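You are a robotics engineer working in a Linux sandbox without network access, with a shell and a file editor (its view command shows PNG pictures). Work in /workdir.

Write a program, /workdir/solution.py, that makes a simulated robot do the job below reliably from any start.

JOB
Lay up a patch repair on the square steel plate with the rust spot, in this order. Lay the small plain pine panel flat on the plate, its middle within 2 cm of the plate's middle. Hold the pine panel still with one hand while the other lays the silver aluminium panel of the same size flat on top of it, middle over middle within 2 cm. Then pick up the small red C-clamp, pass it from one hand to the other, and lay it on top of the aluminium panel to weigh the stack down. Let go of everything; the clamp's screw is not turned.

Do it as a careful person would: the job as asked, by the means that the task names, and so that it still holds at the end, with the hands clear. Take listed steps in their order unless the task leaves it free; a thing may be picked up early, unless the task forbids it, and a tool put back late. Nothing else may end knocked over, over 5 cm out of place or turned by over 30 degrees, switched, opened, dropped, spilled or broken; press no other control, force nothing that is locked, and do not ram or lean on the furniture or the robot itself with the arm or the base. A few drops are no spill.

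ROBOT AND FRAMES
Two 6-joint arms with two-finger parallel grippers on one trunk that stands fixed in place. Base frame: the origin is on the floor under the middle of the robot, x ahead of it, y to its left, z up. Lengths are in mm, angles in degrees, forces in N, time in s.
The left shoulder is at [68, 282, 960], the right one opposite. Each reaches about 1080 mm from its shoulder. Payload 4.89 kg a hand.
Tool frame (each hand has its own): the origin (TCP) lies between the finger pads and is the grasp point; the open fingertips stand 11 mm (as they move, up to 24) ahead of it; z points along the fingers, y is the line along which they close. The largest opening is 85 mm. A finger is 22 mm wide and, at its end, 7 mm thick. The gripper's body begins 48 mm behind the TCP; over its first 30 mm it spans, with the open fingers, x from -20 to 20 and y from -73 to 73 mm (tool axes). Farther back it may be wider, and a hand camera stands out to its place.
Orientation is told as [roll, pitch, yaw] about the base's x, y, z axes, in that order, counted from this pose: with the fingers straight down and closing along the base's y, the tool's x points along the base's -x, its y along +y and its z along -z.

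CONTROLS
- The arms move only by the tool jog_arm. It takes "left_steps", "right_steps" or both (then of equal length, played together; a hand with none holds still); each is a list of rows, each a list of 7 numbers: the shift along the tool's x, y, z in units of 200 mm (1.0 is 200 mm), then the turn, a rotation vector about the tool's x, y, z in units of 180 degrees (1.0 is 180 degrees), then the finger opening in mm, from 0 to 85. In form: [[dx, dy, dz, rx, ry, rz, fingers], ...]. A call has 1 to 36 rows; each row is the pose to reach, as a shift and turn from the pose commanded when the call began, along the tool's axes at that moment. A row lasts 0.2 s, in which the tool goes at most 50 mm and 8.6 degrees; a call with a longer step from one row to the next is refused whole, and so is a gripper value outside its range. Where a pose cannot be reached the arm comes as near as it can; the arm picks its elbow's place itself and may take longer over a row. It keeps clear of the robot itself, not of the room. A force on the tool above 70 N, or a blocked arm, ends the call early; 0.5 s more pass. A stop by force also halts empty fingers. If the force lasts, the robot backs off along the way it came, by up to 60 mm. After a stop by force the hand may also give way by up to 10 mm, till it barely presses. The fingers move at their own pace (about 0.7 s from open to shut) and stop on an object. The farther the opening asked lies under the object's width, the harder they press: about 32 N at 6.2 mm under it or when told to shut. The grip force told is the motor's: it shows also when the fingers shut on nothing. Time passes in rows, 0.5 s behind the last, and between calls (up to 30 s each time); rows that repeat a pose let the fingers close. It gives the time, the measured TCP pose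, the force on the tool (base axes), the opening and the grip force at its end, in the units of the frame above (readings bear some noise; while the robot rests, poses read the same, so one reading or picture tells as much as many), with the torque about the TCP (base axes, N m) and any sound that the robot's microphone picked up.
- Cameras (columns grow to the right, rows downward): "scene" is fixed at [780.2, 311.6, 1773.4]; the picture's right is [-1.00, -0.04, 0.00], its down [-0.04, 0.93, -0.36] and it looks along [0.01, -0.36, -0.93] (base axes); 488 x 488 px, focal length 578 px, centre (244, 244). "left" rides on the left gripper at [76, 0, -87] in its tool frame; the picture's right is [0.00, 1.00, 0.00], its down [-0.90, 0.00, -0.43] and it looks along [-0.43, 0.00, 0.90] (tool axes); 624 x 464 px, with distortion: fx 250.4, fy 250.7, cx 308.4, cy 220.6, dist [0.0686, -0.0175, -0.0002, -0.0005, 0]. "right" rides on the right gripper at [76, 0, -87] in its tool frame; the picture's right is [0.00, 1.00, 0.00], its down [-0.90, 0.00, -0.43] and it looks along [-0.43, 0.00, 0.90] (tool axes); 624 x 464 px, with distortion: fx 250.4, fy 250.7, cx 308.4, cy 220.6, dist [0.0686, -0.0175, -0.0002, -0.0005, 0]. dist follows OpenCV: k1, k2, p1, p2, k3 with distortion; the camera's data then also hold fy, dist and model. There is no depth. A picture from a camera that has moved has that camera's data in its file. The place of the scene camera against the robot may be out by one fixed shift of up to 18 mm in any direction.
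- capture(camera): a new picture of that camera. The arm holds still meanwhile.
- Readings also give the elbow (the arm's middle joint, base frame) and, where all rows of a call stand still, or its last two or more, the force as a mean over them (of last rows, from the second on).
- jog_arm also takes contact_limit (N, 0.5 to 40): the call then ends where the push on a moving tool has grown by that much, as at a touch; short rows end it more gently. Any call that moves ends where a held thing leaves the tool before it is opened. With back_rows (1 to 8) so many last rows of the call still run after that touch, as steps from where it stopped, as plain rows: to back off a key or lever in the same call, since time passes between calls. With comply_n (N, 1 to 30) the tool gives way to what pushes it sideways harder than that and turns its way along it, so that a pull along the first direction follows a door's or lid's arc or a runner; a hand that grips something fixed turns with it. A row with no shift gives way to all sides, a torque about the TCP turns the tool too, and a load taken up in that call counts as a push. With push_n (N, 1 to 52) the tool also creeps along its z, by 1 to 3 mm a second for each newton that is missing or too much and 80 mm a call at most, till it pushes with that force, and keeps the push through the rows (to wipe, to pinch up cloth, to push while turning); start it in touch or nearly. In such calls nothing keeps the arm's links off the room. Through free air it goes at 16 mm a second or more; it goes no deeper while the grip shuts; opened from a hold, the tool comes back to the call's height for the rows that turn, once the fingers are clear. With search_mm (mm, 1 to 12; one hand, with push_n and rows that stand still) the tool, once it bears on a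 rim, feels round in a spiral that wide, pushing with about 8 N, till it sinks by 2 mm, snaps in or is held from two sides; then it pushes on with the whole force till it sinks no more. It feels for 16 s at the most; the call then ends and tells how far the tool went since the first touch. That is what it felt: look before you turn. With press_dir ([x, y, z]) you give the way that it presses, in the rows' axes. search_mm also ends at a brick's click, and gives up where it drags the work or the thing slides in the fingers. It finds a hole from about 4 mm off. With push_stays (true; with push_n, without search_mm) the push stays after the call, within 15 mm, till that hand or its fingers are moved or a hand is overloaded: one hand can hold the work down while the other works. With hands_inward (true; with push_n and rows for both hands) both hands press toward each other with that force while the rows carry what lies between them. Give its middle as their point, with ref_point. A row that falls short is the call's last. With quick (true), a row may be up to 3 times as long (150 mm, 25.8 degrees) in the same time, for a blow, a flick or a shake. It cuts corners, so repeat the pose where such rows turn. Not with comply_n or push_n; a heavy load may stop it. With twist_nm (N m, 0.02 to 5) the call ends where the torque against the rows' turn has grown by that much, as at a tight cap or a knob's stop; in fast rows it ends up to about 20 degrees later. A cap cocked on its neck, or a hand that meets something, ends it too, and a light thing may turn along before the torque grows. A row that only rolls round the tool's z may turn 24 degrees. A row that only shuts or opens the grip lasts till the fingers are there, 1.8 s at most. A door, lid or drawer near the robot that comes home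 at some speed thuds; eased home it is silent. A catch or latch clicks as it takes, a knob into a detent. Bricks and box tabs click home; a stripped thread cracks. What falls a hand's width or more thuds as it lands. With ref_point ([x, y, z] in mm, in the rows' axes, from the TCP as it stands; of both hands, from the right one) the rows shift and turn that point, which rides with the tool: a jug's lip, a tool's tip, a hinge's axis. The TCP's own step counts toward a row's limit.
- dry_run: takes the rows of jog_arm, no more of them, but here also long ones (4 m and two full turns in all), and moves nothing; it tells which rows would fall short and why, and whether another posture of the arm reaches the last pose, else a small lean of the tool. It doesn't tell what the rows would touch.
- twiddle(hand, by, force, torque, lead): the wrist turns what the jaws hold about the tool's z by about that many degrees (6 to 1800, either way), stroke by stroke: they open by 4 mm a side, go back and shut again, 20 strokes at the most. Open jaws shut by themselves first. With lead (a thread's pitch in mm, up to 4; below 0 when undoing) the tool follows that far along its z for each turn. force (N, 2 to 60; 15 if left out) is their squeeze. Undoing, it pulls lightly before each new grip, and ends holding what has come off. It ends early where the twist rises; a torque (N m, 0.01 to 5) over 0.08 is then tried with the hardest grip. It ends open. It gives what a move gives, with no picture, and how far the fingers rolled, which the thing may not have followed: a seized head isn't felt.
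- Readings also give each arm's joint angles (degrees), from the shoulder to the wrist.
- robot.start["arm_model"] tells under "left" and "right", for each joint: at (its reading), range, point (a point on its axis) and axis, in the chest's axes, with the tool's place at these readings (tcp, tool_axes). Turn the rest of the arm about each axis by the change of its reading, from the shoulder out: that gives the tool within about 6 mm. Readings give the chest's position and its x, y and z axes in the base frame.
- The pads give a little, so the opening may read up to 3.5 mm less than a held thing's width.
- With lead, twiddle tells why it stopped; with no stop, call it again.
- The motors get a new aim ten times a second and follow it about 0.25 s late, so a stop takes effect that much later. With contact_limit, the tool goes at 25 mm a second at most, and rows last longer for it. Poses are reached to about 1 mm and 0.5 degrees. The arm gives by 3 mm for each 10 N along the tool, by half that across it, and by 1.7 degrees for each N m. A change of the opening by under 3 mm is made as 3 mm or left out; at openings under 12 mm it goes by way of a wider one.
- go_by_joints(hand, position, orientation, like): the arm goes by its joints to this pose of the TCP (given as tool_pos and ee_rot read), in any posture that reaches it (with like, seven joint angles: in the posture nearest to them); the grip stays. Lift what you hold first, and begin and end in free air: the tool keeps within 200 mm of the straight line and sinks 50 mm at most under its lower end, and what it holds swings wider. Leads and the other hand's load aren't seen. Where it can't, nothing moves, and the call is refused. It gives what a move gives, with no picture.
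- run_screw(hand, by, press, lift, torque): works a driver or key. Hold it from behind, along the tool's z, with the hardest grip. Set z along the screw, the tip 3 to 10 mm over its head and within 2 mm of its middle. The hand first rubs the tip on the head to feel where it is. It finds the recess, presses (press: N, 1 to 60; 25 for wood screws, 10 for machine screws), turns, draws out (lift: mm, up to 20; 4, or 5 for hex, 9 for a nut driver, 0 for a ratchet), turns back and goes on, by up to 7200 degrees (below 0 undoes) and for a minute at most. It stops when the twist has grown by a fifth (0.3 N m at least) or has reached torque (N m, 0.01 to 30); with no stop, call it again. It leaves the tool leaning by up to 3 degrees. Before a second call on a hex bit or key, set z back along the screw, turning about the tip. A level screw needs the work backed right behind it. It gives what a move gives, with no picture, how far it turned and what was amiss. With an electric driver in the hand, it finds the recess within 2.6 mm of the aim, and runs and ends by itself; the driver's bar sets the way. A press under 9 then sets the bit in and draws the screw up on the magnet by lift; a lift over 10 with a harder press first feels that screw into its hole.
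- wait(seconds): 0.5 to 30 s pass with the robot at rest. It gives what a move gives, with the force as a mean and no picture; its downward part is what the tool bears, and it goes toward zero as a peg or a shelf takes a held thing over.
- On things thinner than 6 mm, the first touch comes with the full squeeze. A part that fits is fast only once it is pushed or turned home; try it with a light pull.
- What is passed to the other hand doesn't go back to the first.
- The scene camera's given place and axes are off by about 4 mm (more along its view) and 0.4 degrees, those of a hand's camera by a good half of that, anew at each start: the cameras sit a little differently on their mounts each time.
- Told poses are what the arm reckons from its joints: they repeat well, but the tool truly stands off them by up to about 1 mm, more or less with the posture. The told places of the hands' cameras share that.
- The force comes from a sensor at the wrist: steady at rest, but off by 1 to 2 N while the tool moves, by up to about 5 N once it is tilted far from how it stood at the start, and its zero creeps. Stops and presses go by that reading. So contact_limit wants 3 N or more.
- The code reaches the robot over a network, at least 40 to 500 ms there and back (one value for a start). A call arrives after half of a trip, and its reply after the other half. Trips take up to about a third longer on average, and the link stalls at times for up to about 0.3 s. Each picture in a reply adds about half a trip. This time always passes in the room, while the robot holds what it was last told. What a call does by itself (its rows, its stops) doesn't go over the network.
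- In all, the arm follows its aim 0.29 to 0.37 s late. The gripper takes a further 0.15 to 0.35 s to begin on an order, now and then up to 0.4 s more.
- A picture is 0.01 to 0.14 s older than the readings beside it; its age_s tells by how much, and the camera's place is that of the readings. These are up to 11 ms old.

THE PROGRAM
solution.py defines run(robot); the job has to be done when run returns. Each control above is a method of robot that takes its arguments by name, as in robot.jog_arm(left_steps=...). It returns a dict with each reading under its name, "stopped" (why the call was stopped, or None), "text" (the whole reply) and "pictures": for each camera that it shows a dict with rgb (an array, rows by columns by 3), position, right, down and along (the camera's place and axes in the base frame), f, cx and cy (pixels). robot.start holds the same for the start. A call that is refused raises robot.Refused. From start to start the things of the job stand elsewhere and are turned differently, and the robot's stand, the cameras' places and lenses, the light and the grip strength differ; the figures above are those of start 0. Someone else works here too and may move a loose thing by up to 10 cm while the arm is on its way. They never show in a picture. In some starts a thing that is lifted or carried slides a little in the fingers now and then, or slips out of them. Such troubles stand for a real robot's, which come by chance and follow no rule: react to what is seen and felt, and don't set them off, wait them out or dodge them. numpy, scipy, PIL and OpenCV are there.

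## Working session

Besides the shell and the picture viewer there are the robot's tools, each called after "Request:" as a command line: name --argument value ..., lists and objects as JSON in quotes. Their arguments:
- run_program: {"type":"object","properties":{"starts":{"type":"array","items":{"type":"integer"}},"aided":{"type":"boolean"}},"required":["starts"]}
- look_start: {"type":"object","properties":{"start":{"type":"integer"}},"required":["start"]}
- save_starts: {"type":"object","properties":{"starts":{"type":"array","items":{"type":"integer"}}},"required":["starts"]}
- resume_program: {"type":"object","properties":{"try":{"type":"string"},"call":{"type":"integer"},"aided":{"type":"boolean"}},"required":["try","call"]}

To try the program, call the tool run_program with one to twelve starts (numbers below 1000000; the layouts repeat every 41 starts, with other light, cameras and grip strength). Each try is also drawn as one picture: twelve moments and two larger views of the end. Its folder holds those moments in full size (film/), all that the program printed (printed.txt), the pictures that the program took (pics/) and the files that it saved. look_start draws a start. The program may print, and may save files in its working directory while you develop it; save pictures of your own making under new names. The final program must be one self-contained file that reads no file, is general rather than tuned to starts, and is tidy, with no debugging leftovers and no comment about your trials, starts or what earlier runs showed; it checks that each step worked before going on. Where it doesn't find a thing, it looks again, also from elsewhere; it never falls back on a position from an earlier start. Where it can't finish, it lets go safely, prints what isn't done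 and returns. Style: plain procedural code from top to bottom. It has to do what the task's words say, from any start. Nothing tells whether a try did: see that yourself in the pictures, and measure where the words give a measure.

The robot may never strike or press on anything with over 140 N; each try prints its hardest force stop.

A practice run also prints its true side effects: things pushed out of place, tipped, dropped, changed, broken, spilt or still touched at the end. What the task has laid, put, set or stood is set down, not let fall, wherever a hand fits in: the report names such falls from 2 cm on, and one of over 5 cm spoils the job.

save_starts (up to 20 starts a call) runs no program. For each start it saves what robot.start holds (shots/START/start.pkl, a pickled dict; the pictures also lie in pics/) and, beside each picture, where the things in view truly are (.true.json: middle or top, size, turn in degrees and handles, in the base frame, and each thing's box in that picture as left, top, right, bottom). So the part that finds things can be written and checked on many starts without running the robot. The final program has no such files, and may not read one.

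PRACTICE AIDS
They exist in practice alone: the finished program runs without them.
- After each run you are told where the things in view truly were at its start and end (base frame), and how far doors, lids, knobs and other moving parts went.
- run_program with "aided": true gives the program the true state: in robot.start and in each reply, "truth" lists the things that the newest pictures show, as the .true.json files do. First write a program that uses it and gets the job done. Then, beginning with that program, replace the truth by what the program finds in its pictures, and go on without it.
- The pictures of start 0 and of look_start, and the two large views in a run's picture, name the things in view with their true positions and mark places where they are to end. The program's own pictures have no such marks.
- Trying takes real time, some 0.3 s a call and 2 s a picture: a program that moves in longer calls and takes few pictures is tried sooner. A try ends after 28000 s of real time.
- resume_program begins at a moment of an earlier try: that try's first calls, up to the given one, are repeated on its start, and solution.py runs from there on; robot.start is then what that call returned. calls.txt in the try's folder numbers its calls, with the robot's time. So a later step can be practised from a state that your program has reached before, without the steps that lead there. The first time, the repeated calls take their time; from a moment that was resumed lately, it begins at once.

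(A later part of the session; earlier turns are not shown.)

```bash
cd /workdir; cat src/a_head.py src/b_cam.py
```

```text
"""Lay up a patch: pine panel on the plate, aluminium panel on the held pine, clamp on top.

Poses are 4 x 4 matrices in the base frame, lengths are in mm and angles in degrees.
"""
from contextlib import suppress
from functools import lru_cache
from itertools import product, takewhile
from types import SimpleNamespace

import cv2
import numpy as np
from numpy.linalg import inv, norm
from scipy.ndimage import distance_transform_edt
from scipy.optimize import linprog
from scipy.spatial import cKDTree
from scipy.spatial.distance import cdist
from scipy.spatial.transform import Rotation

BENCH = 810.0
UP = np.array([0.0, 0.0, 1.0])
SIDE = {"left": -1.0, "right": 1.0}
OTHER = {"left": "right", "right": "left"}

ORDER = PLATE, PINE, ALU, CLAMP = "steel plate", "pine panel", "aluminium panel", "clamp"
SIZE = {PLATE: (140, 140, 12), PINE: (90, 56, 20), ALU: (90, 56, 20), CLAMP: (56, 95, 16)}
# Each thing as boxes (middle, size) in its own frame; of the clamp, the three red bars.
PARTS = {name: [((0, 0, 0), size)] for name, size in SIZE.items()}
PARTS[CLAMP] = [((-23.5, 12.7, 0), (9, 60, 16)), ((-5.5, 43, 0), (36, 9, 16)),
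                ((-5.5, -18, 0), (36, 9, 16))]
BEVEL = {PLATE: (1.7, 1.7, 0), PINE: 0, ALU: 0, CLAMP: 0.7}

# What the program knows at the moment; run() fills it.
S = SimpleNamespace()


class Failed(Exception):
    """A step that didn't work; the text says why."""


# ---------------------------------------------------------------- geometry

def unit(vector):
    return vector / norm(vector)


def heading(angle):
    return np.array([np.cos(np.radians(angle)), np.sin(np.radians(angle)), 0.0])


def pose(position, rotation=np.eye(3)):
    result = np.eye(4)
    result[:3, :3], result[:3, 3] = rotation, position
    return result


def turn(axes, angles):
    return Rotation.from_euler(axes, angles, degrees=True).as_matrix()


def shifted(frame, shift):
    return pose(frame[:3, 3] + shift, frame[:3, :3])


def apply(frame, points):
    return np.asarray(points, float) @ frame[:3, :3].T + frame[:3, 3]


def azimuth(vector):
    return np.degrees(np.arctan2(vector[1], vector[0]))


def angle_between(a, b):
    return np.degrees(Rotation.from_matrix(a[:3, :3].T @ b[:3, :3]).magnitude())


@lru_cache(maxsize=4096)
def pointing(direction, tilt, roll=0):
    """Tool axes with the fingers leaning by tilt towards direction, the camera behind them."""
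    return turn("ZYZ", [direction, 180 - tilt, roll])


# ---------------------------------------------------------------- the robot's shape

UPPER_ARM, FOREARM, WRIST_SIDE, WRIST_LINK, TOOL_LENGTH = 425.0, 392.0, 134.0, 100.0, 242.0
FINGER_BALLS = 12


def tip_length(gap):
    """How far the fingertips stand ahead of the TCP at this opening."""
    return np.sqrt(57.5 ** 2 - (gap / 2 - 5.5) ** 2) - 33


def cross(a, b):
    return np.array([a[1] * b[2] - a[2] * b[1], a[2] * b[0] - a[0] * b[2],
                     a[0] * b[1] - a[1] * b[0]])


def posture(hand, tool):
    """Where the arm's links lie for this pose of the tool, elbow up."""
    side, along = SIDE[hand], tool[:3, 2]
    wrist = tool[:3, 3] - TOOL_LENGTH * along
    x, y, _ = wrist - S.shoulder[hand]
    swing = np.arctan2(y, x) - side * np.arcsin(min(1, WRIST_SIDE / np.hypot(x, y)))
    ahead = heading(np.degrees(swing))
    inward = side * cross(UP, ahead)
    link = unit(side * cross(along, inward))
    bend = wrist - WRIST_LINK * link
    out, up = (bend - S.shoulder[hand]) @ ahead, bend[2] - S.shoulder[hand][2]
    stretch = np.hypot(out, up)
    lean = np.arctan2(out, up) - np.arccos(
        min(1, (stretch ** 2 + UPPER_ARM ** 2 - FOREARM ** 2) / (2 * stretch * UPPER_ARM)))
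    elbow = S.shoulder[hand] + UPPER_ARM * (ahead * np.sin(lean) + UP * np.cos(lean))
    roll = np.degrees(np.arctan2(side * along @ cross(tool[:3, 0], link), -link @ tool[:3, 0]))
    reachable = 250 < stretch < 813 and abs(roll) < 168 and -0.78 < along @ inward < 0.96
    return SimpleNamespace(wrist=wrist, link=link, bend=bend, inward=inward, elbow=elbow,
                           stretch=stretch, roll=roll, reachable=reachable)


@lru_cache(maxsize=None)
def gripper_balls(gap):
    """The gripper with its camera as balls (x, y, z, radius) in the tool frame, fingers first."""
    tip, y = tip_length(gap), gap / 2
    balls = [(7 * i, j * (y + out), tip - back, radius) for i, j in product((-1, 1), repeat=2)
             for out, back, radius in ((3.5, 4, 4.5), (5.5, 13, 5.5), (7, 24, 6.5))]
    for i, j in product((-1, 1), repeat=2):
        balls += [(7 * i, j * (y + 7), tip - 35, 7), (7 * i, j * (y + 18), tip - 45, 7)]
        outer = np.linspace((y + 26, tip - 50), (57 + gap / 9, -67 - 0.28 * gap), 5)
        balls += [(8 * i, j * a, b, 7.5) for a, b in outer]
        balls += [(13 * i, j * (y + 7), tip - 45, 7.5), (13 * i, j * (y / 2 + 12), -50, 7.5)]
    for j in (-1, 1):
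        balls += [(0, 12 * j, -70, 22), (0, 17 * j, -86, 27)]
        balls += [(-48, 6 * j, z, 12) for z in (-93, -107, -121)]
    balls += [(0, 0, z, 39) for z in np.linspace(-98, -262, 8)]
    balls += [(83, 0, -101, 23), (52, 0, -116, 12)]
    return np.array(balls, float)


def placed(balls, frame):
    return np.column_stack([apply(frame, balls[:, :3]), balls[:, 3]])


def arm_balls(hand, tool, gap):
    """Gripper, wrist and forearm as balls (x, y, z, radius) in the base frame."""
    arm, gripper = posture(hand, tool), gripper_balls(round(gap))
    forearm = arm.bend - 127 * arm.inward
    ends = ((arm.wrist + 10 * arm.link, arm.bend - 10 * arm.link, 5),
            (arm.bend + 20 * arm.inward, forearm - 15 * arm.inward, 6), (forearm, arm.elbow, 11))
    links = [a + (b - a) * (np.arange(n) / (n - 1))[:, None] for a, b, n in ends]
    middles = np.vstack([apply(tool, gripper[:, :3])] + links)
    radii = np.concatenate([gripper[:, 3], np.full(20, 42.0), (52, 62)])
    return np.column_stack([middles, radii])


def gap_between(a, b):
    return (cdist(a[:, :3], b[:, :3]) - a[:, 3:] - b[:, 3]).min()


# ---------------------------------------------------------------- moving

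def tool_pose(hand):
    rotation = turn("xyz", S.reading[hand + "_ee_rot"]) @ np.diag([-1.0, 1, -1])
    return pose(S.reading[hand + "_tool_pos"], rotation)


def finger_gap(hand):
    return S.reading[hand + "_finger_gap"]


def line(hand, start, goal, step):
    """Poses along a straight line, with the last joint turning the way that its limits allow."""
    rolls = posture(hand, start).roll, posture(hand, goal).roll
    count = int(max(norm(goal[:3, 3] - start[:3, 3]) / step, angle_between(start, goal) / 7)) + 1
    while True:
        poses = []
        for t in np.arange(1, count + 1) / count:
            between = start + t * (goal - start)
            z = between[:3, 2] = unit(between[:3, 2])
            roll = np.radians(rolls[0] + t * (rolls[1] - rolls[0]))
            x = Rotation.from_rotvec(SIDE[hand] * roll * z).apply(-posture(hand, between).link)
            poses.append(pose(between[:3, 3], np.column_stack([x, cross(z, x), z])))
        worst = max(angle_between(a, b) for a, b in zip([start] + poses, poses))
        if worst <= 8 or count > 200:
            return poses
        count += 1 + count // 6


def jog(hand, poses, **options):
    """Runs the hand through the poses. Tells whether it came to the end without a stop."""
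    while poses:
        rows = []
        for goal in takewhile(lambda goal: angle_between(S.aim[hand], goal) < 150, poses[:36]):
            step = inv(S.aim[hand]) @ goal
            spin = Rotation.from_matrix(step[:3, :3]).as_rotvec() / np.pi
            rows.append([*map(float, step[:3, 3] / 200), *map(float, spin), S.opening[hand]])
        S.reading = S.robot.jog_arm(**{hand + "_steps": rows}, **options)
        there, poses = tool_pose(hand), poses[len(rows):]
        off = max(norm(there[:3, 3] - goal[:3, 3]), 2 * angle_between(there, goal))
        S.aim[hand] = goal if off < 1.3 else there
        if S.reading["stopped"] or off > 8:
            return False
    return True


def move(hand, goal, step=20, **options):
    return jog(hand, line(hand, S.aim[hand], goal, step), **options)


def set_fingers(hand, opening):
    S.opening[hand] = opening
    jog(hand, [S.aim[hand]] * 2)
    return finger_gap(hand)


# ---------------------------------------------------------------- cameras

def view_of(picture, shift=np.zeros(3)):
    """A picture with its camera's pose (x right, y down, z along), lens and colour maps.

    The colours are brightness, warmth (wood against metal) and yellowness (pine against bench).
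    """
    axes = np.column_stack([picture["right"], picture["down"], picture["along"]])
    rgb = np.asarray(picture["rgb"], np.uint8)
    mix = np.array([[0.12, 0.12, 0.12], [0.7, 0, -0.7], [-1.1, 2.1, -1]], np.float32)
    colours = np.log(rgb.astype(np.float32) + 12) @ mix.T
    colours[..., 2] -= np.median(colours[..., 2][rgb.max(axis=2) > 0.4 * rgb.max()])
    return SimpleNamespace(rgb=rgb, colours=colours, clear=np.ones(rgb.shape[:2], np.float32),
                           frame=pose(picture["position"] + shift, axes),
                           focal=np.array([picture["f"], picture.get("fy", picture["f"])]),
                           middle=np.array([picture["cx"], picture["cy"]]) - 0.5,
                           radial=[float(k) for k in picture.get("dist", (0, 0))[:2]])


def project(view, points):
    """Pixels (column, row) of points in the base frame; far outside for those out of sight."""
    local = (points - view.frame[:3, 3]).astype(np.float32) @ view.frame[:3, :3].astype(np.float32)
    ray = local[..., :2] / np.maximum(local[..., 2:], 1e-3)
    r2 = np.minimum(ray[..., :1] ** 2 + ray[..., 1:] ** 2, 3)
    ray *= 1 + r2 * (view.radial[0] + r2 * view.radial[1])
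    return np.clip(view.middle + view.focal * ray, -999, 9999).astype(np.float32)


def sample(image, pixels):
    """The image's values at a two-dimensional array of pixels, zero outside."""
    return cv2.remap(image, pixels, None, cv2.INTER_LINEAR)


def blurred(image, sigma):
    return cv2.GaussianBlur(image, (0, 0), sigma)


def hide(view, balls):
    """Marks the pixels that these balls cover."""
    depths = (balls[:, :3] - view.frame[:3, 3]) @ view.frame[:3, 2]
    for pixel, depth, radius in zip(project(view, balls[:, :3]), depths, balls[:, 3]):
        if depth > radius + 15:
            size = round(view.focal[0] * radius / depth) + 2
            cv2.circle(view.clear, [round(float(p)) for p in pixel], size, 0, -1)


def hide_box(view, frame, size):
    corners = np.array(list(product((-1, 0, 1), repeat=3))) * (np.array(size) / 2 + 1)
    cv2.fillConvexPoly(view.clear, cv2.convexHull(project(view, apply(frame, corners))).astype(int), 0)


def stereo_points(first, others):
    """Points on what the first view shows sharply, at the depth where the other views agree best."""
    def details(view):
        logs = np.log(view.rgb.astype(np.float32) + 25)
        return np.dstack([blurred(logs, 0.9) - blurred(logs, 3.5), view.clear])

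    def energy(image, sigma=2):
        return blurred((image[..., :3] ** 2).sum(axis=2), sigma)

    columns, rows = np.meshgrid(np.arange(-1.1, 1.1, 0.006), np.arange(-0.82, 0.8, 0.006))
    rays = np.dstack([columns, rows, np.ones_like(rows)]) @ first.frame[:3, :3].T
    eye, nearness = first.frame[:3, 3], np.linspace(1 / 1000, 1 / 175, 64)
    own = sample(details(first), project(first, eye + rays))
    strength, costs = energy(own), np.zeros((len(nearness), *rows.shape), np.float32)
    for other in others:
        image = details(other)
        for cost, near in zip(costs, nearness):
            seen = sample(image, project(other, eye + rays / near))
            misfit = energy(seen - own) / (strength + energy(seen) + 0.0005)
            cost += np.where(seen[..., 3] > 0.99, np.minimum(misfit, 1), 0.4) / len(others)
    best = costs[1:-1].argmin(axis=0) + 1
    before, least, after = [np.take_along_axis(costs, best[None] + k, 0)[0] for k in (-1, 0, 1)]
    rival = np.where(abs(np.arange(len(nearness))[:, None, None] - best) > 3, costs, 1).min(axis=0)
    good = (own[..., 3] > 0.99) & (least < np.minimum(0.3, rival - 0.12))
    good &= (strength > 0.0006) & (energy(own, 1) > 0.6 * strength)
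    best = best + np.clip((before - after) / (2 * (before + after - 2 * least) + 1e-6), -0.5, 0.5)
    cells = np.column_stack([*np.nonzero(good), 4 * best[good]])
    good[good] = cKDTree(cells).query_ball_point(cells, 6, return_length=True) >= 14
    return eye + rays[good] / np.interp(best[good], range(len(nearness)), nearness)[:, None]
```

```bash
cd /workdir; cat src/c_find.py
```

```text
# ---------------------------------------------------------------- finding things in a picture

# Points on the cross that marks a panel's middle, then points between its arms.
MARK = np.array([(r * np.cos(a), r * np.sin(a), 10) for first, radii in ((0, (4, 7.5)), (0.785, (8, 12)))
                 for r in radii for a in first + np.arange(4) * np.pi / 2])


def face_edges(corners, facing, spacing):
    """Points round a face as rows of three vectors: place, way out over the edge, face's normal.

    The way out is as long as the next edge, which tells how broad the face is there.
    """
    corners, rows = np.array(corners, float), []
    for a, b, c in zip(corners, np.roll(corners, -1, 0), np.roll(corners, -2, 0)):
        count = max(2, round(norm(b - a) / spacing))
        out = cross(unit(b - a), facing) * norm(c - b)
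        rows += [(a + (b - a) * (k + 1) / (count + 1), out, facing) for k in range(count)]
    return rows


@lru_cache(maxsize=None)
def outline(name, sides=False):
    """The edges of a thing's top, and of its sides if asked for, in the thing's own frame."""
    if name == CLAMP and not sides:
        chain = [(12.5, 38.5), (12.5, 47.5), (-28, 47.5), (-28, -22.5), (12.5, -22.5),
                 (12.5, -13.5), (-19, -13.5), (-19, 38.5)]
        return np.array(face_edges([(a, b, 0) for a, b in chain], UP, 6))
    rows = []
    for middle, size in PARTS[name]:
        x, y, z = np.array(size) / 2 - BEVEL[name]
        top = np.array([(x, y, z), (-x, y, z), (-x, -y, z), (x, -y, z)]) + middle
        rows += face_edges(top, UP, max(5, (x + y) / 14))
        for a, b in zip(top, np.roll(top, -1, 0)) if sides and name != PLATE else ():
            rows += face_edges([b, a, a - 2 * z * UP, b - 2 * z * UP], cross(unit(b - a), UP), 7)
    return np.array(rows)


def against_bars(eye, points):
    """Which of these points, in the clamp's frame, lie in line with a bar as seen from the eye."""
    hit = False
    for middle, size in PARTS[CLAMP]:
        half = np.array(size) / 2 - BEVEL[CLAMP]
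        near, far = [(middle + corner - eye) / (points - eye + 1e-9) for corner in (-half, half)]
        hit |= np.minimum(near, far).max(axis=1) < np.maximum(near, far).min(axis=1)
    return hit


def face_points(name):
    if name == CLAMP:
        return np.array([(-23.5, y, 0) for y in range(-14, 40, 9)] + list(product((-12, 0, 8), (43, -18), [0])))
    return outline(name)[::3, 0] * (0.75, 0.75, 1)


def likeness(name, colours):
    """How far colours are those of the thing, from 0 to 1."""
    bright, warm, yellow = np.moveaxis(colours, -1, 0)
    if name == CLAMP:
        return np.clip((-yellow - 0.12) / 0.3, 0, 1) * np.clip(warm / 0.2, 0, 1)
    lit = np.clip((bright - 1.42) / 0.1, 0, 1)
    if name == PINE:
        return lit * np.clip((yellow - 0.02) / 0.05, 0, 1) * np.clip((0.28 - yellow) / 0.06, 0, 1)
    return lit * np.clip((0.13 - warm) / 0.1, 0, 1) * np.clip((0.1 - abs(yellow)) / 0.05, 0, 1)


def match(view, name, frames, slack):
    """For each pose: how well the thing's shape fits within slack, and how much of it is in sight."""
    def pixels(local):
        return project(view, local @ frames[:, :3, :3].transpose(0, 2, 1) + frames[:, None, :3, 3])

    eye = (view.frame[:3, 3] - frames[:, :3, 3])[:, None] @ frames[:, :3, :3]
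    close = slack < 2.5
    edges = outline(name, close)
    edges = edges[(((eye[0] - edges[:, 0]) * edges[:, 2]).sum(axis=1) > 0) | (edges[:, 2, 2] > 0)]
    points, breadth, facing = edges[:, 0], norm(edges[:, 1], axis=1), edges[:, 2]
    out, ray = edges[:, 1] / breadth[:, None], eye - points
    above, beyond = (ray * facing).sum(axis=2, keepdims=True), (ray * out).sum(axis=2, keepdims=True)
    across = (above * out - beyond * facing) / np.hypot(above, beyond)
    per_mm = view.focal[0] / max(40, (frames[0, :3, 3] - view.frame[:3, 3]) @ view.frame[:3, 2])
    slack = max(slack, 1.3 / per_mm)
    colours = blurred(view.colours, 0.55 * slack * per_mm)
    if name == CLAMP and not close:
        # Its sides are as red as its top, so the near rim shows at the bottom of the bars.
        points = points - 6.5 * np.tanh(8 * beyond / norm(ray, axis=2, keepdims=True)) * UP - 0.5 * out
    inner, outer = pixels(points - slack * across), pixels(points + slack * across)
    within = sample(colours, inner)
    if name == CLAMP:
        around = sample(colours, outer)[..., 2]
        worth = np.ones(len(edges))
        if close:
            around = np.minimum(around, sample(colours, pixels(points + 5 * across))[..., 2])
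            worth = norm(np.cross(np.cross(out, facing), ray[0]), axis=1) / norm(ray[0], axis=1)
            for reach in (slack + 1, 6):
                worth *= ~against_bars(eye[0], points + reach * across[0])
        step, rough = np.maximum(0, np.minimum(around, -0.05) - within[..., 2]) / 4, 0
    else:
        step = norm(sample(colours, outer) - within, axis=2)
        rough = norm(sample(colours, pixels(points - (3 + 2 * slack) * across)) - within, axis=2)
        worth = np.clip(breadth * (above / np.hypot(above, beyond))[0, :, 0] / 8 - 0.8, 0, 1)
    weight = worth * sample(view.clear, inner) * sample(view.clear, outer) / max(1, worth.sum())
    score, share = (weight * step / (step + rough + 0.035)).sum(axis=1), weight.sum(axis=1)
    total = share + 0.1
    if name in (PINE, ALU):
        lines = cv2.morphologyEx(blurred(view.colours[..., 0], 0.7), cv2.MORPH_BLACKHAT, np.ones((7, 7)))
        lines = cv2.dilate(lines / (lines + 0.025), np.ones((1 + 2 * int(slack * per_mm / 3),) * 2))
        mark = pixels(MARK)
        on, off = sample(blurred(lines, 0.7), mark).reshape(-1, 2, 8).mean(axis=2).T
        shown = sample(view.clear, mark).min(axis=1) * np.clip(unit(eye[0, 0] - 10 * UP)[2] - 0.25, 0, 0.35)
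        score, total = score + shown * 1.15 * (on - off), total + shown
    return score / total, share


def fit_pose(view, name, guess, shift, spin, axes=(0, 1, 2)):
    """The best pose within shift and spin of the guess, how well it fits and how much is in sight.

    It is shifted along the guess's axes named first and turned about the last one. Of poses
    that fit about equally well, the one nearest to the guess is taken.
    """
    spacing, frame = max(2, shift / 7), guess
    counts = [int(shift / spacing)] * (len(axes) - 1) + [int(spin / spacing / 1.5)]
    for _ in range(5):
        amounts = spacing * np.array(list(product(*[sorted(range(-n, n + 1), key=abs) for n in counts])))
        steps = np.tile(np.eye(4), (len(amounts), 1, 1))
        steps[:, axes[:-1], 3] = amounts[:, :-1]
        steps[:, :3, :3] = turn("xyz"[axes[-1]], 1.5 * amounts[:, -1:])
        fits, shares = match(view, name, frame @ steps, spacing)
        change = inv(guess) @ frame @ steps
        away = norm(change[:, :3, 3], axis=1) + 40 * norm(change[:, :3, :3] - np.eye(3), axis=(1, 2))
        best = np.argmax(fits - 0.07 * away / (shift + spin + 10))
        frame, spacing, counts = frame @ steps[best], spacing / 2, [2] * len(axes)
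    return frame, fits[best], shares[best]


def colour_share(view, name, frame):
    """How far the thing's face has the right colours, from 0 to 1; the plate needs its rust spot."""
    colours, face = blurred(view.colours, 1.5), face_points(name)
    pixels = project(view, apply(frame, [face, face * (0.35, 0.35, 1)]))
    weight, (rim, middle) = sample(view.clear, pixels)[0], sample(colours, pixels)
    share = (weight * likeness(name, rim)).sum() / max(weight.sum(), 2)
    if name == PLATE and PLATE not in S.things:
        share *= np.clip((np.median(rim[:, 2]) - middle[:, 2].mean()) / 0.03, 0, 1)
    return share


def search(view, name, height):
    """Likely poses of the thing, lying flat with its middle at this height."""
    ground = np.dstack(np.meshgrid(np.arange(540, 1200, 3), np.arange(-640, 540, 3),
                                   [height + face_points(name)[0, 2]])).astype(float)
    alike = sample(likeness(name, blurred(view.colours, 1)) * view.clear, project(view, ground))
    x, y = np.meshgrid(*[np.arange(-111, 112, 3)] * 2)
    period, peaks, found = {PLATE: 90, CLAMP: 360}.get(name, 180), 0, []
    for yaw in range(0, period, 10):
        local = np.dstack([x, y, 0 * x]) @ turn("z", yaw)
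        beyond = np.min([(abs(local - middle) - np.array(size) / 2).max(axis=2)
                         for middle, size in PARTS[name]], axis=0)
        inside, border = beyond < 0, (beyond > 4) & (beyond < 20)
        kernel = inside / inside.sum() - border / border.sum()
        peaks = np.maximum(peaks, cv2.filter2D(alike, -1, kernel))
    for _ in range(5):
        row, column = np.unravel_index(np.argmax(peaks), peaks.shape)
        if peaks[row, column] < 0.15:
            break
        guess = pose([*ground[row, column, :2], height])
        found.append(fit_pose(view, name, guess, 21, period / 2)[0])
        cv2.circle(peaks, (int(column), int(row)), 14, 0, -1)
    return found


def mount_error(view, tool, gap):
    """How far a hand's camera truly sits from its given place, told by where the fingers show."""
    y, z = gap / 2, tip_length(gap) - 0.2
    edges = [((9.7, y + 1.5, z), (9.7, y + 5.5, z), (0, 0, 1)),
             ((7, y, z), (-9, y, z), (0, -1, 0)),
             ((-12.3, y, z - 4), (-12.3, y, z - 30), (0, -1, 0)),
             ((9.7, y + 7, z - 2), (9.7, y + 7, z - 7), (0, 1, 0))]
    points = np.vstack([np.linspace(a, b, 6) * (1, j, 1) for a, b, _ in edges for j in (-1, 1)])
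    normals = np.vstack([np.tile(n, (6, 1)) * (1, j, 1) for _, _, n in edges for j in (-1, 1)])
    error, spacing, span = np.zeros(3), 1.0, range(-7, 8)
    for _ in range(4):
        errors = error + spacing * np.array(list(product(span, repeat=3)))
        outer, inner = [project(view, apply(tool, points + out * normals - errors[:, None]))
                        for out in (0.5 + spacing / 2, -0.5 - spacing / 2)]
        bright = blurred(view.colours[..., 0], 0.7 + spacing)
        contrast = np.sqrt(np.maximum(sample(bright, outer) - sample(bright, inner), 0) + 0.02)
        error = errors[np.argmax(contrast.sum(axis=1))]
        spacing, span = spacing / 2, range(-3, 4)
    return error
```

```bash
cd /workdir; cat src/d_room.py src/e_look.py
```

```text
# ---------------------------------------------------------------- room to move

GRID_CORNER, GRID_CELL, GRID_SHAPE = np.array([540.0, -700.0, BENCH]), 5.0, np.array([140, 280, 70])


def distance_to(name, frame, points):
    beyond = abs((points - frame[:3, 3]) @ frame[:3, :3]) - np.array(SIZE[name]) / 2
    return norm(np.maximum(beyond, 0), axis=1)


def grid_cells(points):
    return np.clip(np.rint((points - GRID_CORNER) / GRID_CELL).astype(int), 0, GRID_SHAPE - 1)


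def map_clutter():
    """Keeps the distance to whatever else stands on the bench, from the points seen on it."""
    kept = ((S.points > GRID_CORNER) & (S.points < GRID_CORNER + GRID_CELL * GRID_SHAPE)).all(axis=1)
    for name, frame in S.things.items():
        kept &= distance_to(name, frame, S.points) > 16
    S.points = S.points[kept]
    cells, heights = grid_cells(S.points), np.full(GRID_SHAPE[:2], -1, np.float32)
    np.maximum.at(heights, tuple(cells[:, :2].T), cells[:, 2])
    # What lies behind a tall thing or on top of it can't be seen well, so it counts as taken.
    tall = np.where(heights > 140 / GRID_CELL, 1.5 * heights - 60 / GRID_CELL, -1)
    heights = np.maximum(heights, np.maximum.accumulate(tall, axis=0))
    S.clutter = distance_transform_edt(np.arange(GRID_SHAPE[2]) > heights[..., None], GRID_CELL)


def body_balls(name, frame):
    """A thing of the job as balls in the base frame."""
    x, y, z = np.array(SIZE[name]) / 2
    spots = product(np.linspace(8 - x, x - 8, 5), np.linspace(8 - y, y - 8, 5), [0])
    return np.column_stack([apply(frame, list(spots)), np.full(25, z + 2)])


def hand_balls(hand, tool):
    """The arm as it is now, with what it holds, at this pose of the tool."""
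    balls = arm_balls(hand, tool, finger_gap(hand))
    if S.held[hand]:
        name, grip = S.held[hand]
        balls = np.vstack([balls, body_balls(name, tool @ inv(grip))])
    return balls


def clearance(balls, things, touched=()):
    """How much room an arm has, where 20 is ample and under 4 too little.

    The bench and the job's things are known better than the clutter and may come closer,
    closest of all to the fingers.
    """
    middles, radii = balls[:, :3], balls[:, 3]
    known, fingers = middles[:, 2] - BENCH - radii, np.inf
    for name, frame in things.items():
        distance = distance_to(name, frame, middles) - radii
        known = np.minimum(known, distance)
        if name not in touched:
            fingers = min(fingers, distance[:FINGER_BALLS].min())
    clutter = S.clutter[tuple(grid_cells(middles).T)] - radii
    return min(clutter.min(), known[FINGER_BALLS:].min() + 8, 6 + 4 * fingers)


def shortfall(room, ample):
    return np.inf if room < 4 else (max(0, ample - room) / 4) ** 2


def hover(tool, loaded=False):
    """The pose from which the hand comes in to this one; a load is kept lower."""
    return shifted(tool, 30 * UP - (10 if loaded else 50) * tool[:3, 2])


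def setbacks(hand, tool):
    """What it costs to try again about a pose that the hand didn't get to."""
    return sum(12 for who, goal in S.missed if who == hand
               and norm(goal[:3, 3] - tool[:3, 3]) < 100 and angle_between(goal, tool) < 9)


def strain(hand, tool, gap, things, touched=()):
    """What it costs to work at this pose: nothing if there is reach and room to spare."""
    arms = posture(hand, tool), posture(hand, shifted(tool, 40 * UP)), posture(hand, hover(tool))
    if not all(arm.reachable for arm in arms):
        return np.inf
    room = clearance(arm_balls(hand, tool, gap), things, touched)
    if room >= 4:
        room = min(room, clearance(arm_balls(hand, hover(tool), gap), things))
    stretch = max(790, *[arm.stretch for arm in arms])
    return shortfall(room, 20) + (stretch - 790) ** 2 / 80 + setbacks(hand, tool)


def route_cost(hand, poses):
    other = hand_balls(OTHER[hand], S.aim[OTHER[hand]])
    rooms = []
    for tool in [S.aim[hand]] + poses:
        if rooms and not posture(hand, tool).reachable:
            return np.inf
        balls = hand_balls(hand, tool)
        rooms.append(min(clearance(balls, S.things), gap_between(balls, other)))
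    allowance = max(0, 6 - rooms[0])
    return sum(shortfall(room + allowance, 28) for room in rooms)


def travel(hand, goal):
    """Takes the hand to the goal by the lowest way that is clear, with a load over the bench."""
    start, routes = S.aim[hand], []
    for rise, pull, detour in product((0, 20, 45, 80, 140, 220), (0, 1), (0, 1)):
        height = min(min(start[2, 3], goal[2, 3]) + rise, 1130)
        corners = []
        for end in (start, goal):
            way = UP - pull * end[:3, 2]
            corners.append(shifted(end, way / way[2] * max(0, height - end[2, 3])))
        if detour:
            back = 780 if S.held[hand] else 640
            corners[1:1] = [shifted(corner, [min(0, back - corner[0, 3]), 0, 0]) for corner in corners]
        poses = [start]
        for corner in corners + [goal]:
            if not np.allclose(corner, poses[-1], atol=0.01):
                poses += line(hand, poses[-1], corner, 22 if S.held[hand] else 35)
        if len(poses) == 1:
            return
        overhang = min(start[0, 3], goal[0, 3], 780) - min(tool[0, 3] for tool in poses)
        cost = len(poses) / 3 + (rise + 3 * max(0, overhang)) / 8 * bool(S.held[hand])
        if cost < min([route[0] for route in routes], default=np.inf):
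            routes.append((cost + route_cost(hand, poses[1:]), poses[1:]))
    cost, poses = min(routes, key=lambda route: route[0])
    if cost == np.inf:
        raise Failed(f"the {hand} hand has no clear way")
    if not jog(hand, poses):
        if S.held[hand]:
            check_load(hand)
        S.missed.append((hand, goal))
        raise Failed(f"the {hand} hand was stopped on its way")


def park(hand):
    """Takes an empty hand back, out of the other's way and out of the scene camera's sight line."""
    if not S.held[hand]:
        travel(hand, pose([590, -340 * SIDE[hand], 1060], pointing(0, 0)))


# ---------------------------------------------------------------- planning

HALF_TURN = pose([0, 0, 0], turn("z", 180))
PANEL_OPEN, CLAMP_OPEN = 65, 54


def width(name, grip):
    """How wide the thing is between the fingers."""
    if name != CLAMP:
        return 56
    return 40.5 if abs(grip[0, 1]) > 0.7 else 70


def opening_for(name, grip):
    return width(name, grip) + (13.5 if name == CLAMP else 9)


def without(*names):
    return {name: frame for name, frame in S.things.items() if name not in names}


def both_ways(frame):
    return frame, frame @ HALF_TURN


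def cheapest(options):
    """Of tuples that begin with a cost, the cheapest; its cost is infinite if there is none."""
    return min(options, key=lambda option: option[0], default=(np.inf, None))


def astride(name, direction, tilt, corner):
    """The tool in a thing's frame with a finger on either side of it.

    The fingers' lowest corner is at this place along direction, just above the thing's underside.
    """
    rotation, lean = pointing(direction, tilt), np.radians(abs(tilt))
    ahead = heading(direction) * (-1 if tilt < 0 else 1)
    tip = (corner + 11 * np.cos(lean)) * ahead + (2 - SIZE[name][2] / 2 + 11 * np.sin(lean)) * UP
    if name == CLAMP:
        tip += (-7.75, 0, 0) if direction % 180 else (-13, 12.5, 0)
    return pose(tip - tip_length(width(name, rotation)) * rotation[:, 2], rotation)


def grip_at(name, direction, tilt, place):
    """Like astride, but with the pads' middle at this place, halfway up the thing."""
    lean, depth = np.radians(max(abs(tilt), 1)), SIZE[name][2] / 2 - 2
    behind = depth * np.tan(lean)
    ahead = min(depth / np.tan(lean), 22 / np.cos(lean) - behind)
    return astride(name, direction, tilt, place - (ahead - behind) / 2)


def panel_picks(name, things):
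    """The right hand's ways to take a panel: cost, grip and the panel's pose that it refers to."""
    picks = []
    for tilt, place in product(range(-50, 51, 10), (0, -12, 12, -24, 24)):
        grip = grip_at(name, 0, tilt, place)
        cost, frame = cheapest((strain("right", frame @ grip, PANEL_OPEN, things, [name]), frame)
                               for frame in both_ways(things[name]))
        if cost < np.inf:
            picks.append((cost + (place / 14) ** 2 + abs(tilt) / 30, grip, frame))
    return picks


@lru_cache(maxsize=None)
def holds(pressing):
    """Ways to hold the pine that leave its top nearly free: cost, tool and the aluminium's pose.

    The fingers either grip one end by its sides or, shut, press on the rim of one long side.
    The aluminium lies off the middle by what they take up. Poses are in the pine's frame.
    """
    if not pressing:
        ways = []
        for tilt in (35, 45, -35, -45, -55, -65):
            lean = np.radians(abs(tilt))
            front = min(22 * np.cos(lean), 22 / np.cos(lean) - 18 * np.tan(lean))
            tool = astride(PINE, 0 if tilt > 0 else 180, tilt, -35 - front)
            ways.append((0, tool, pose([13, 0, 20])))
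        return ways
    ways = []
    for direction, tilt, roll in product(range(-140, -19, 10), range(35, 66, 6), (90, 270)):
        rotation = pointing(direction, tilt, roll)
        tips = np.array(list(product((-11, 11), (-7, 7), [tip_length(0)]))) @ rotation.T
        lowest = tips[tips[:, 2] < tips[:, 2].min() + 0.5]
        contact = lowest[np.argmin(lowest[:, 1])]
        offset = 4 + contact[1] - tips[:, 1].min() + 2.5
        ways += [(12 + (offset - 10) / 2, pose((place, 24, 10) - contact, rotation), pose([0, -offset, 20]))
                 for place in (0, 19, 38) if offset < 15.5]
    return ways


def plan_alu(pine, picks, pressing):
    """The best way to hold the pine at this pose and lay the aluminium on it, with its cost."""
    things, best = without(PINE, ALU), (np.inf, None)
    usual = pine @ pose([0, -13, 20] if pressing else [13, 0, 20])
    layers = []
    for (cost, grip, source), way in product(picks, both_ways(np.eye(4))):
        cost += strain("right", usual @ way @ grip, PANEL_OPEN, things)
        if cost < np.inf:
            layers.append((cost, grip, source, way))
    layers.sort(key=lambda layer: layer[0])
    gap = 0 if pressing else PANEL_OPEN
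    for base, holder, alu in holds(pressing) if layers else ():
        base += strain("left", pine @ holder, gap, things, [PLATE])
        if base + layers[0][0] >= best[0]:
            continue
        left = arm_balls("left", pine @ holder, 0 if pressing else SIZE[PINE][1])
        for cost, grip, source, way in layers:
            if base + cost >= best[0]:
                break
            tool = pine @ alu @ way @ grip
            cost += base + shortfall(min(gap_between(left, arm_balls("right", at, PANEL_OPEN))
                                         for at in (tool, hover(tool))), 15)
            if cost < best[0]:
                best = cost, SimpleNamespace(pine=pine, holder=holder, pressing=pressing,
                                             alu=alu @ way, grip=grip, source=source)
    return best


def waiting_pose(tool, holder):
    """Where the right hand waits beside the plate, turned as for laying, while the left takes hold."""
    left = np.vstack([arm_balls("left", at, PANEL_OPEN) for at in (holder, hover(holder))])
    options = []
    for angle, distance in product(range(0, 360, 20), (60, 100, 140, 180)):
        wait = shifted(hover(tool, True), distance * heading(angle))
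        if posture("right", wait).reachable:
            balls, load = hand_balls("right", wait), (wait @ inv(S.held["right"][1]))[:3, 3]
            cost = shortfall(clearance(balls, S.things), 28) + shortfall(gap_between(balls, left) / 3, 25)
            cost += sum(max(0, 65 - distance_to(name, frame, load[None] * (1, 1, 0) + BENCH * UP)[0]) / 10
                        for name, frame in S.things.items())
            options.append((cost + max(0, 790 - load[0]) / 5 + distance / 100, wait))
    cost, wait = cheapest(options)
    if cost == np.inf:
        raise Failed("the right hand has no place to wait at")
    return wait


def plan_pine():
    """How to take the pine and where to lay it, so that the aluminium can follow."""
    alu_picks, picks = panel_picks(ALU, without(PINE)), panel_picks(PINE, S.things)
    middle, others, options = S.things[PLATE][:3, 3] + 16 * UP, without(PINE), []
    for pressing, nearer in product((False, True), (0, 9)) if picks else ():
        if cheapest(options)[0] < 6 + 12 * pressing:
            continue
        for yaw in range(0, 360, 10):
            pine = pose(middle - (nearer, 0, 0), turn("z", yaw))
            later = plan_alu(pine, alu_picks, pressing)[0] + nearer / 3
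            if later < cheapest(options)[0]:
                options += [(later + cost + strain("right", goal @ grip, PANEL_OPEN, others, [PLATE]),
                             (source, grip, goal))
                            for (cost, grip, source), goal in product(picks, both_ways(pine))]
    return cheapest(options)


def clamp_grips():
    """Grips across the clamp: cost, grip and the end (handle or far jaw) that the hand leans to."""
    return [(abs(tilt - 35) / 15, grip_at(CLAMP, direction, tilt, place), direction)
            for direction, place in ((90, -2), (270, -42)) for tilt in range(0, 61, 10)]


def clamp_goals():
    """Poses with the clamp's weight over the aluminium's middle, about along its length."""
    return [(abs(yaw) / 10, way @ pose([0, 0, 18], turn("z", 90 + yaw)) @ pose([6, -7, 0]))
            for way in both_ways(S.things[ALU]) for yaw in (0, -10, 10, -20, 20)]


def plan_meeting(giver, grip, second):
    """The best pose for the clamp to change hands at, low over a free part of the bench."""
    things, options = without(CLAMP), []
    for y, z, yaw in product(range(-240, 241, 80), (860, 905), range(0, 360, 30)):
        frame = pose([800, y, z], turn("z", yaw))
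        if SIDE[giver] * (frame @ second)[1, 2] > 0.01 or SIDE[giver] * (frame @ grip)[1, 2] < -0.01:
            continue
        below = np.array([[800, y, BENCH]])
        nearest = min(distance_to(name, at, below)[0] for name, at in things.items())
        cost = max(0, 110 - nearest) / 15 + (z - 860) / 15 + abs(y) / 200
        if cost < cheapest(options)[0]:
            cost += strain(giver, frame @ grip, CLAMP_OPEN, things)
            cost += strain(OTHER[giver], frame @ second, CLAMP_OPEN, things)
            gap = gap_between(arm_balls(giver, frame @ grip, CLAMP_OPEN)[FINGER_BALLS:],
                              arm_balls(OTHER[giver], frame @ second, CLAMP_OPEN)[FINGER_BALLS:])
            options.append((cost + shortfall(gap, 20), frame))
    return cheapest(options)


def plan_clamp():
    """Which hand takes the clamp, with which grip, the other hand's grip and where they meet."""
    pairs, best = [], (np.inf, None)
    for giver in SIDE:
        firsts = [(cost + strain(giver, S.things[CLAMP] @ grip, CLAMP_OPEN, S.things, [CLAMP]), grip, end)
                  for cost, grip, end in clamp_grips()]
        seconds = [(cost + plan_goal(OTHER[giver], CLAMP, grip, clamp_goals())[0], grip, end)
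                   for cost, grip, end in clamp_grips()]
        for (first_cost, grip, end), (second_cost, second, other_end) in product(firsts, seconds):
            if end != other_end:
                gap = gap_between(placed(gripper_balls(CLAMP_OPEN), grip),
                                  placed(gripper_balls(CLAMP_OPEN), second))
                pairs.append((first_cost + second_cost + shortfall(gap, 14), giver, grip, second))
    for cost, giver, grip, second in sorted(pairs, key=lambda pair: pair[0])[:12]:
        if cost < best[0]:
            extra, meeting = plan_meeting(giver, grip, second)
            best = cheapest([best, (cost + extra, (giver, grip, second, meeting))])
    return best


def plan_goal(hand, name, grip, goals):
    """Of goals (cost, pose) for a thing held by this grip, the one that is easiest to lay it at."""
    things, opening = without(name), opening_for(name, grip)
    return cheapest((cost + strain(hand, goal @ grip, opening, things, S.laid + [PLATE]), goal)
                    for cost, goal in goals)


# ---------------------------------------------------------------- looking

SURE = {PLATE: 0.5, PINE: 0.45, ALU: 0.45, CLAMP: 0.44}


def snap(camera):
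    picture = S.robot.capture(camera=camera)["pictures"][camera]
    if camera == "scene":
        return view_of(picture)
    return view_of(picture, tool_pose(camera)[:3, :3] @ S.mount[camera])


def carried(hand):
    return tool_pose(hand) @ inv(S.held[hand][1])


def mask(view, name, position):
    """Marks what may stand between the camera and a thing at this position."""
    view.clear[:], eye = 1, view.frame[:3, 3]
    others = without(name)
    for hand in SIDE:
        balls = arm_balls(hand, tool_pose(hand), finger_gap(hand))
        hide(view, balls[norm(balls[:, :3] - eye, axis=1) < norm(position - eye) + 30])
        if S.held[hand] and S.held[hand][0] != name:
            others[S.held[hand][0]] = carried(hand)
    for other, frame in others.items():
        if frame[2, 3] > position[2] + 8:
            hide_box(view, frame, SIZE[other])


def confirm(view, name, guess, shift, spin, axes=(0, 1, 2)):
    """The thing's pose if the view shows it near the guess, else None."""
    mask(view, name, guess[:3, 3])
    frame, fit, share = fit_pose(view, name, guess, shift, spin, axes)
    return frame if share > 0.25 and fit > SURE[name] * 1.1 * share / (share + 0.1) else None


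def ground_under(name, points):
    """The height at these places of the bench and of the things set down before this one."""
    heights = np.full(len(points), BENCH)
    for other, frame in takewhile(lambda entry: entry[0] != name, S.things.items()):
        half, normal = np.array(SIZE[other]) / 2, frame[:3, 2]
        rise = (half[2] - (points - frame[:3, 3]) @ normal) / normal[2]
        over = distance_to(other, frame, points + rise[:, None] * UP) < 0.1
        heights = np.maximum(heights, over * (points[:, 2] + rise))
    return heights


def settled(name, frame, lean=(0, 0)):
    """The pose in which the thing rests at this place, if its weight acts this far off its middle."""
    x, y, z = np.array(SIZE[name]) / 2
    underside = apply(frame, list(product(np.linspace(-x, x, 19), np.linspace(-y, y, 19), [-z])))
    places = np.column_stack([underside[:, :2] - frame[:2, 3], np.ones(len(underside))])
    plane = linprog([*lean, 1], -places, -ground_under(name, underside), bounds=(None, None)).x
    normal = unit(np.append(-plane[:2], 1))
    along = unit(frame[:3, 0] - (frame[:3, 0] @ normal) * normal)
    return pose([*frame[:2, 3], plane[2] + z / normal[2]], np.column_stack([along, cross(normal, along), normal]))


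def measure(view, name, guess):
    """How well the view shows the thing resting near the guess (1 is sure), and its pose there."""
    guess, options = settled(name, guess), []
    mask(view, name, guess[:3, 3])
    rough, start = fit_pose(view, name, guess, 24, 12)[0], None
    for lean in ((0, 0), (8, 0), (-8, 0), (0, 8), (0, -8)):
        frame = settled(name, rough, lean)
        if start is None or not np.allclose(frame, start, atol=0.01):
            start = frame
            frame = settled(name, fit_pose(view, name, frame, 12, 9)[0], lean)
            frame, fit, share = fit_pose(view, name, frame, 4, 3)
            options.append((fit / SURE[name] * min(1, share / 0.35), frame))
    quality, frame = max(options, key=lambda option: option[0])
    taken = any(norm(frame[:3, 3] - at[:3, 3]) < 14 for at in without(name).values())
    return (not taken) * quality * min(1, 0.3 + 2.2 * colour_share(view, name, frame)), frame


def candidates(view, name):
    """Likely poses, best first, of the thing lying anywhere in the view."""
    half, found = SIZE[name][2] / 2, []
    for top in {BENCH, *ground_under(name, S.things.get(PLATE, np.eye(4))[None, :3, 3])}:
        mask(view, name, np.array([800, 0, BENCH + 999]))
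        for guess in search(view, name, top + half):
            quality, frame = measure(view, name, guess)
            if quality > 0.7 and all(norm(frame[:3, 3] - other[:3, 3]) > 5 for _, other in found):
                found.append((quality * (0.5 + colour_share(view, name, frame)), frame))
    return [frame for _, frame in sorted(found, key=lambda entry: -entry[0])]


def look(position):
    """A close view of this place from the empty hand that gets there best."""
    options = []
    for hand, direction, tilt in product(SIDE, (0, -25, 25, -50, 50), (0, 15, 30, 45)):
        rotation = pointing(direction, tilt)
        tool = pose(position - rotation @ (55, 0, 165), rotation)
        arm = posture(hand, tool)
        if arm.reachable and arm.stretch < 795 and not S.held[hand]:
            cost = shortfall(clearance(arm_balls(hand, tool, 85), S.things) - 15, 25)
            cost += setbacks(hand, tool) + tilt / 15 + abs(direction) / 40 + SIDE[hand] * (position[1] - 50) / 150
            options.append((cost + norm(tool[:3, 3] - S.aim[hand][:3, 3]) / 400, (hand, tool)))
    cost, choice = cheapest(options)
    return None if cost == np.inf else look_from(*choice)


def look_from(hand, tool, opening=85):
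    park(OTHER[hand])
    S.opening[hand] = opening
    travel(hand, tool)
    return snap(hand)


def guesses(name):
    """Where to look for a thing: where it was, then where wider views show something like it."""
    if name in S.things:
        yield S.things[name]
    for hand in SIDE:
        park(hand)
    yield from candidates(snap("scene"), name)[:2]
    for hand, y in (("right", -120), ("right", -380), ("left", 180)):
        yield from candidates(look_from(hand, pose([740, y, 1060], pointing(0, 5))), name)[:2]


def locate(name):
    """Finds the thing and measures its pose from close by."""
    for guess in guesses(name):
        for _ in range(2):
            view = look(guess[:3, 3])
            if view is None:
                break
            quality, frame = measure(view, name, guess)
            if quality > 1:
                S.things[name] = frame
                return
            found = candidates(view, name)
            if not found:
                break
            guess = found[0]
    raise Failed(f"the {name} is not to be found")


def survey():
    """Checks where the hands' cameras sit, and gives points on what stands on the bench."""
    points = []
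    for hand, y_near, y_wide in (("left", 40, 170), ("right", -200, -250)):
        view = look_from(hand, pose([666, y_near, 983], pointing(0, 0)))
        S.mount[hand] = mount_error(view, tool_pose(hand), finger_gap(hand))
        views = []
        for shift in ((45, 0, 21), (0, 0, 0), (0, 50, 0)):
            views.append(look_from(hand, pose([730, y_wide, 1085], pointing(0, 36)) @ pose(shift), 0))
            hide(views[-1], placed(gripper_balls(0), tool_pose(hand)))
        points.append(stereo_points(views[1], views[::2]))
    points = np.vstack(points)
    return points[points[:, 2] > BENCH + 23]
```

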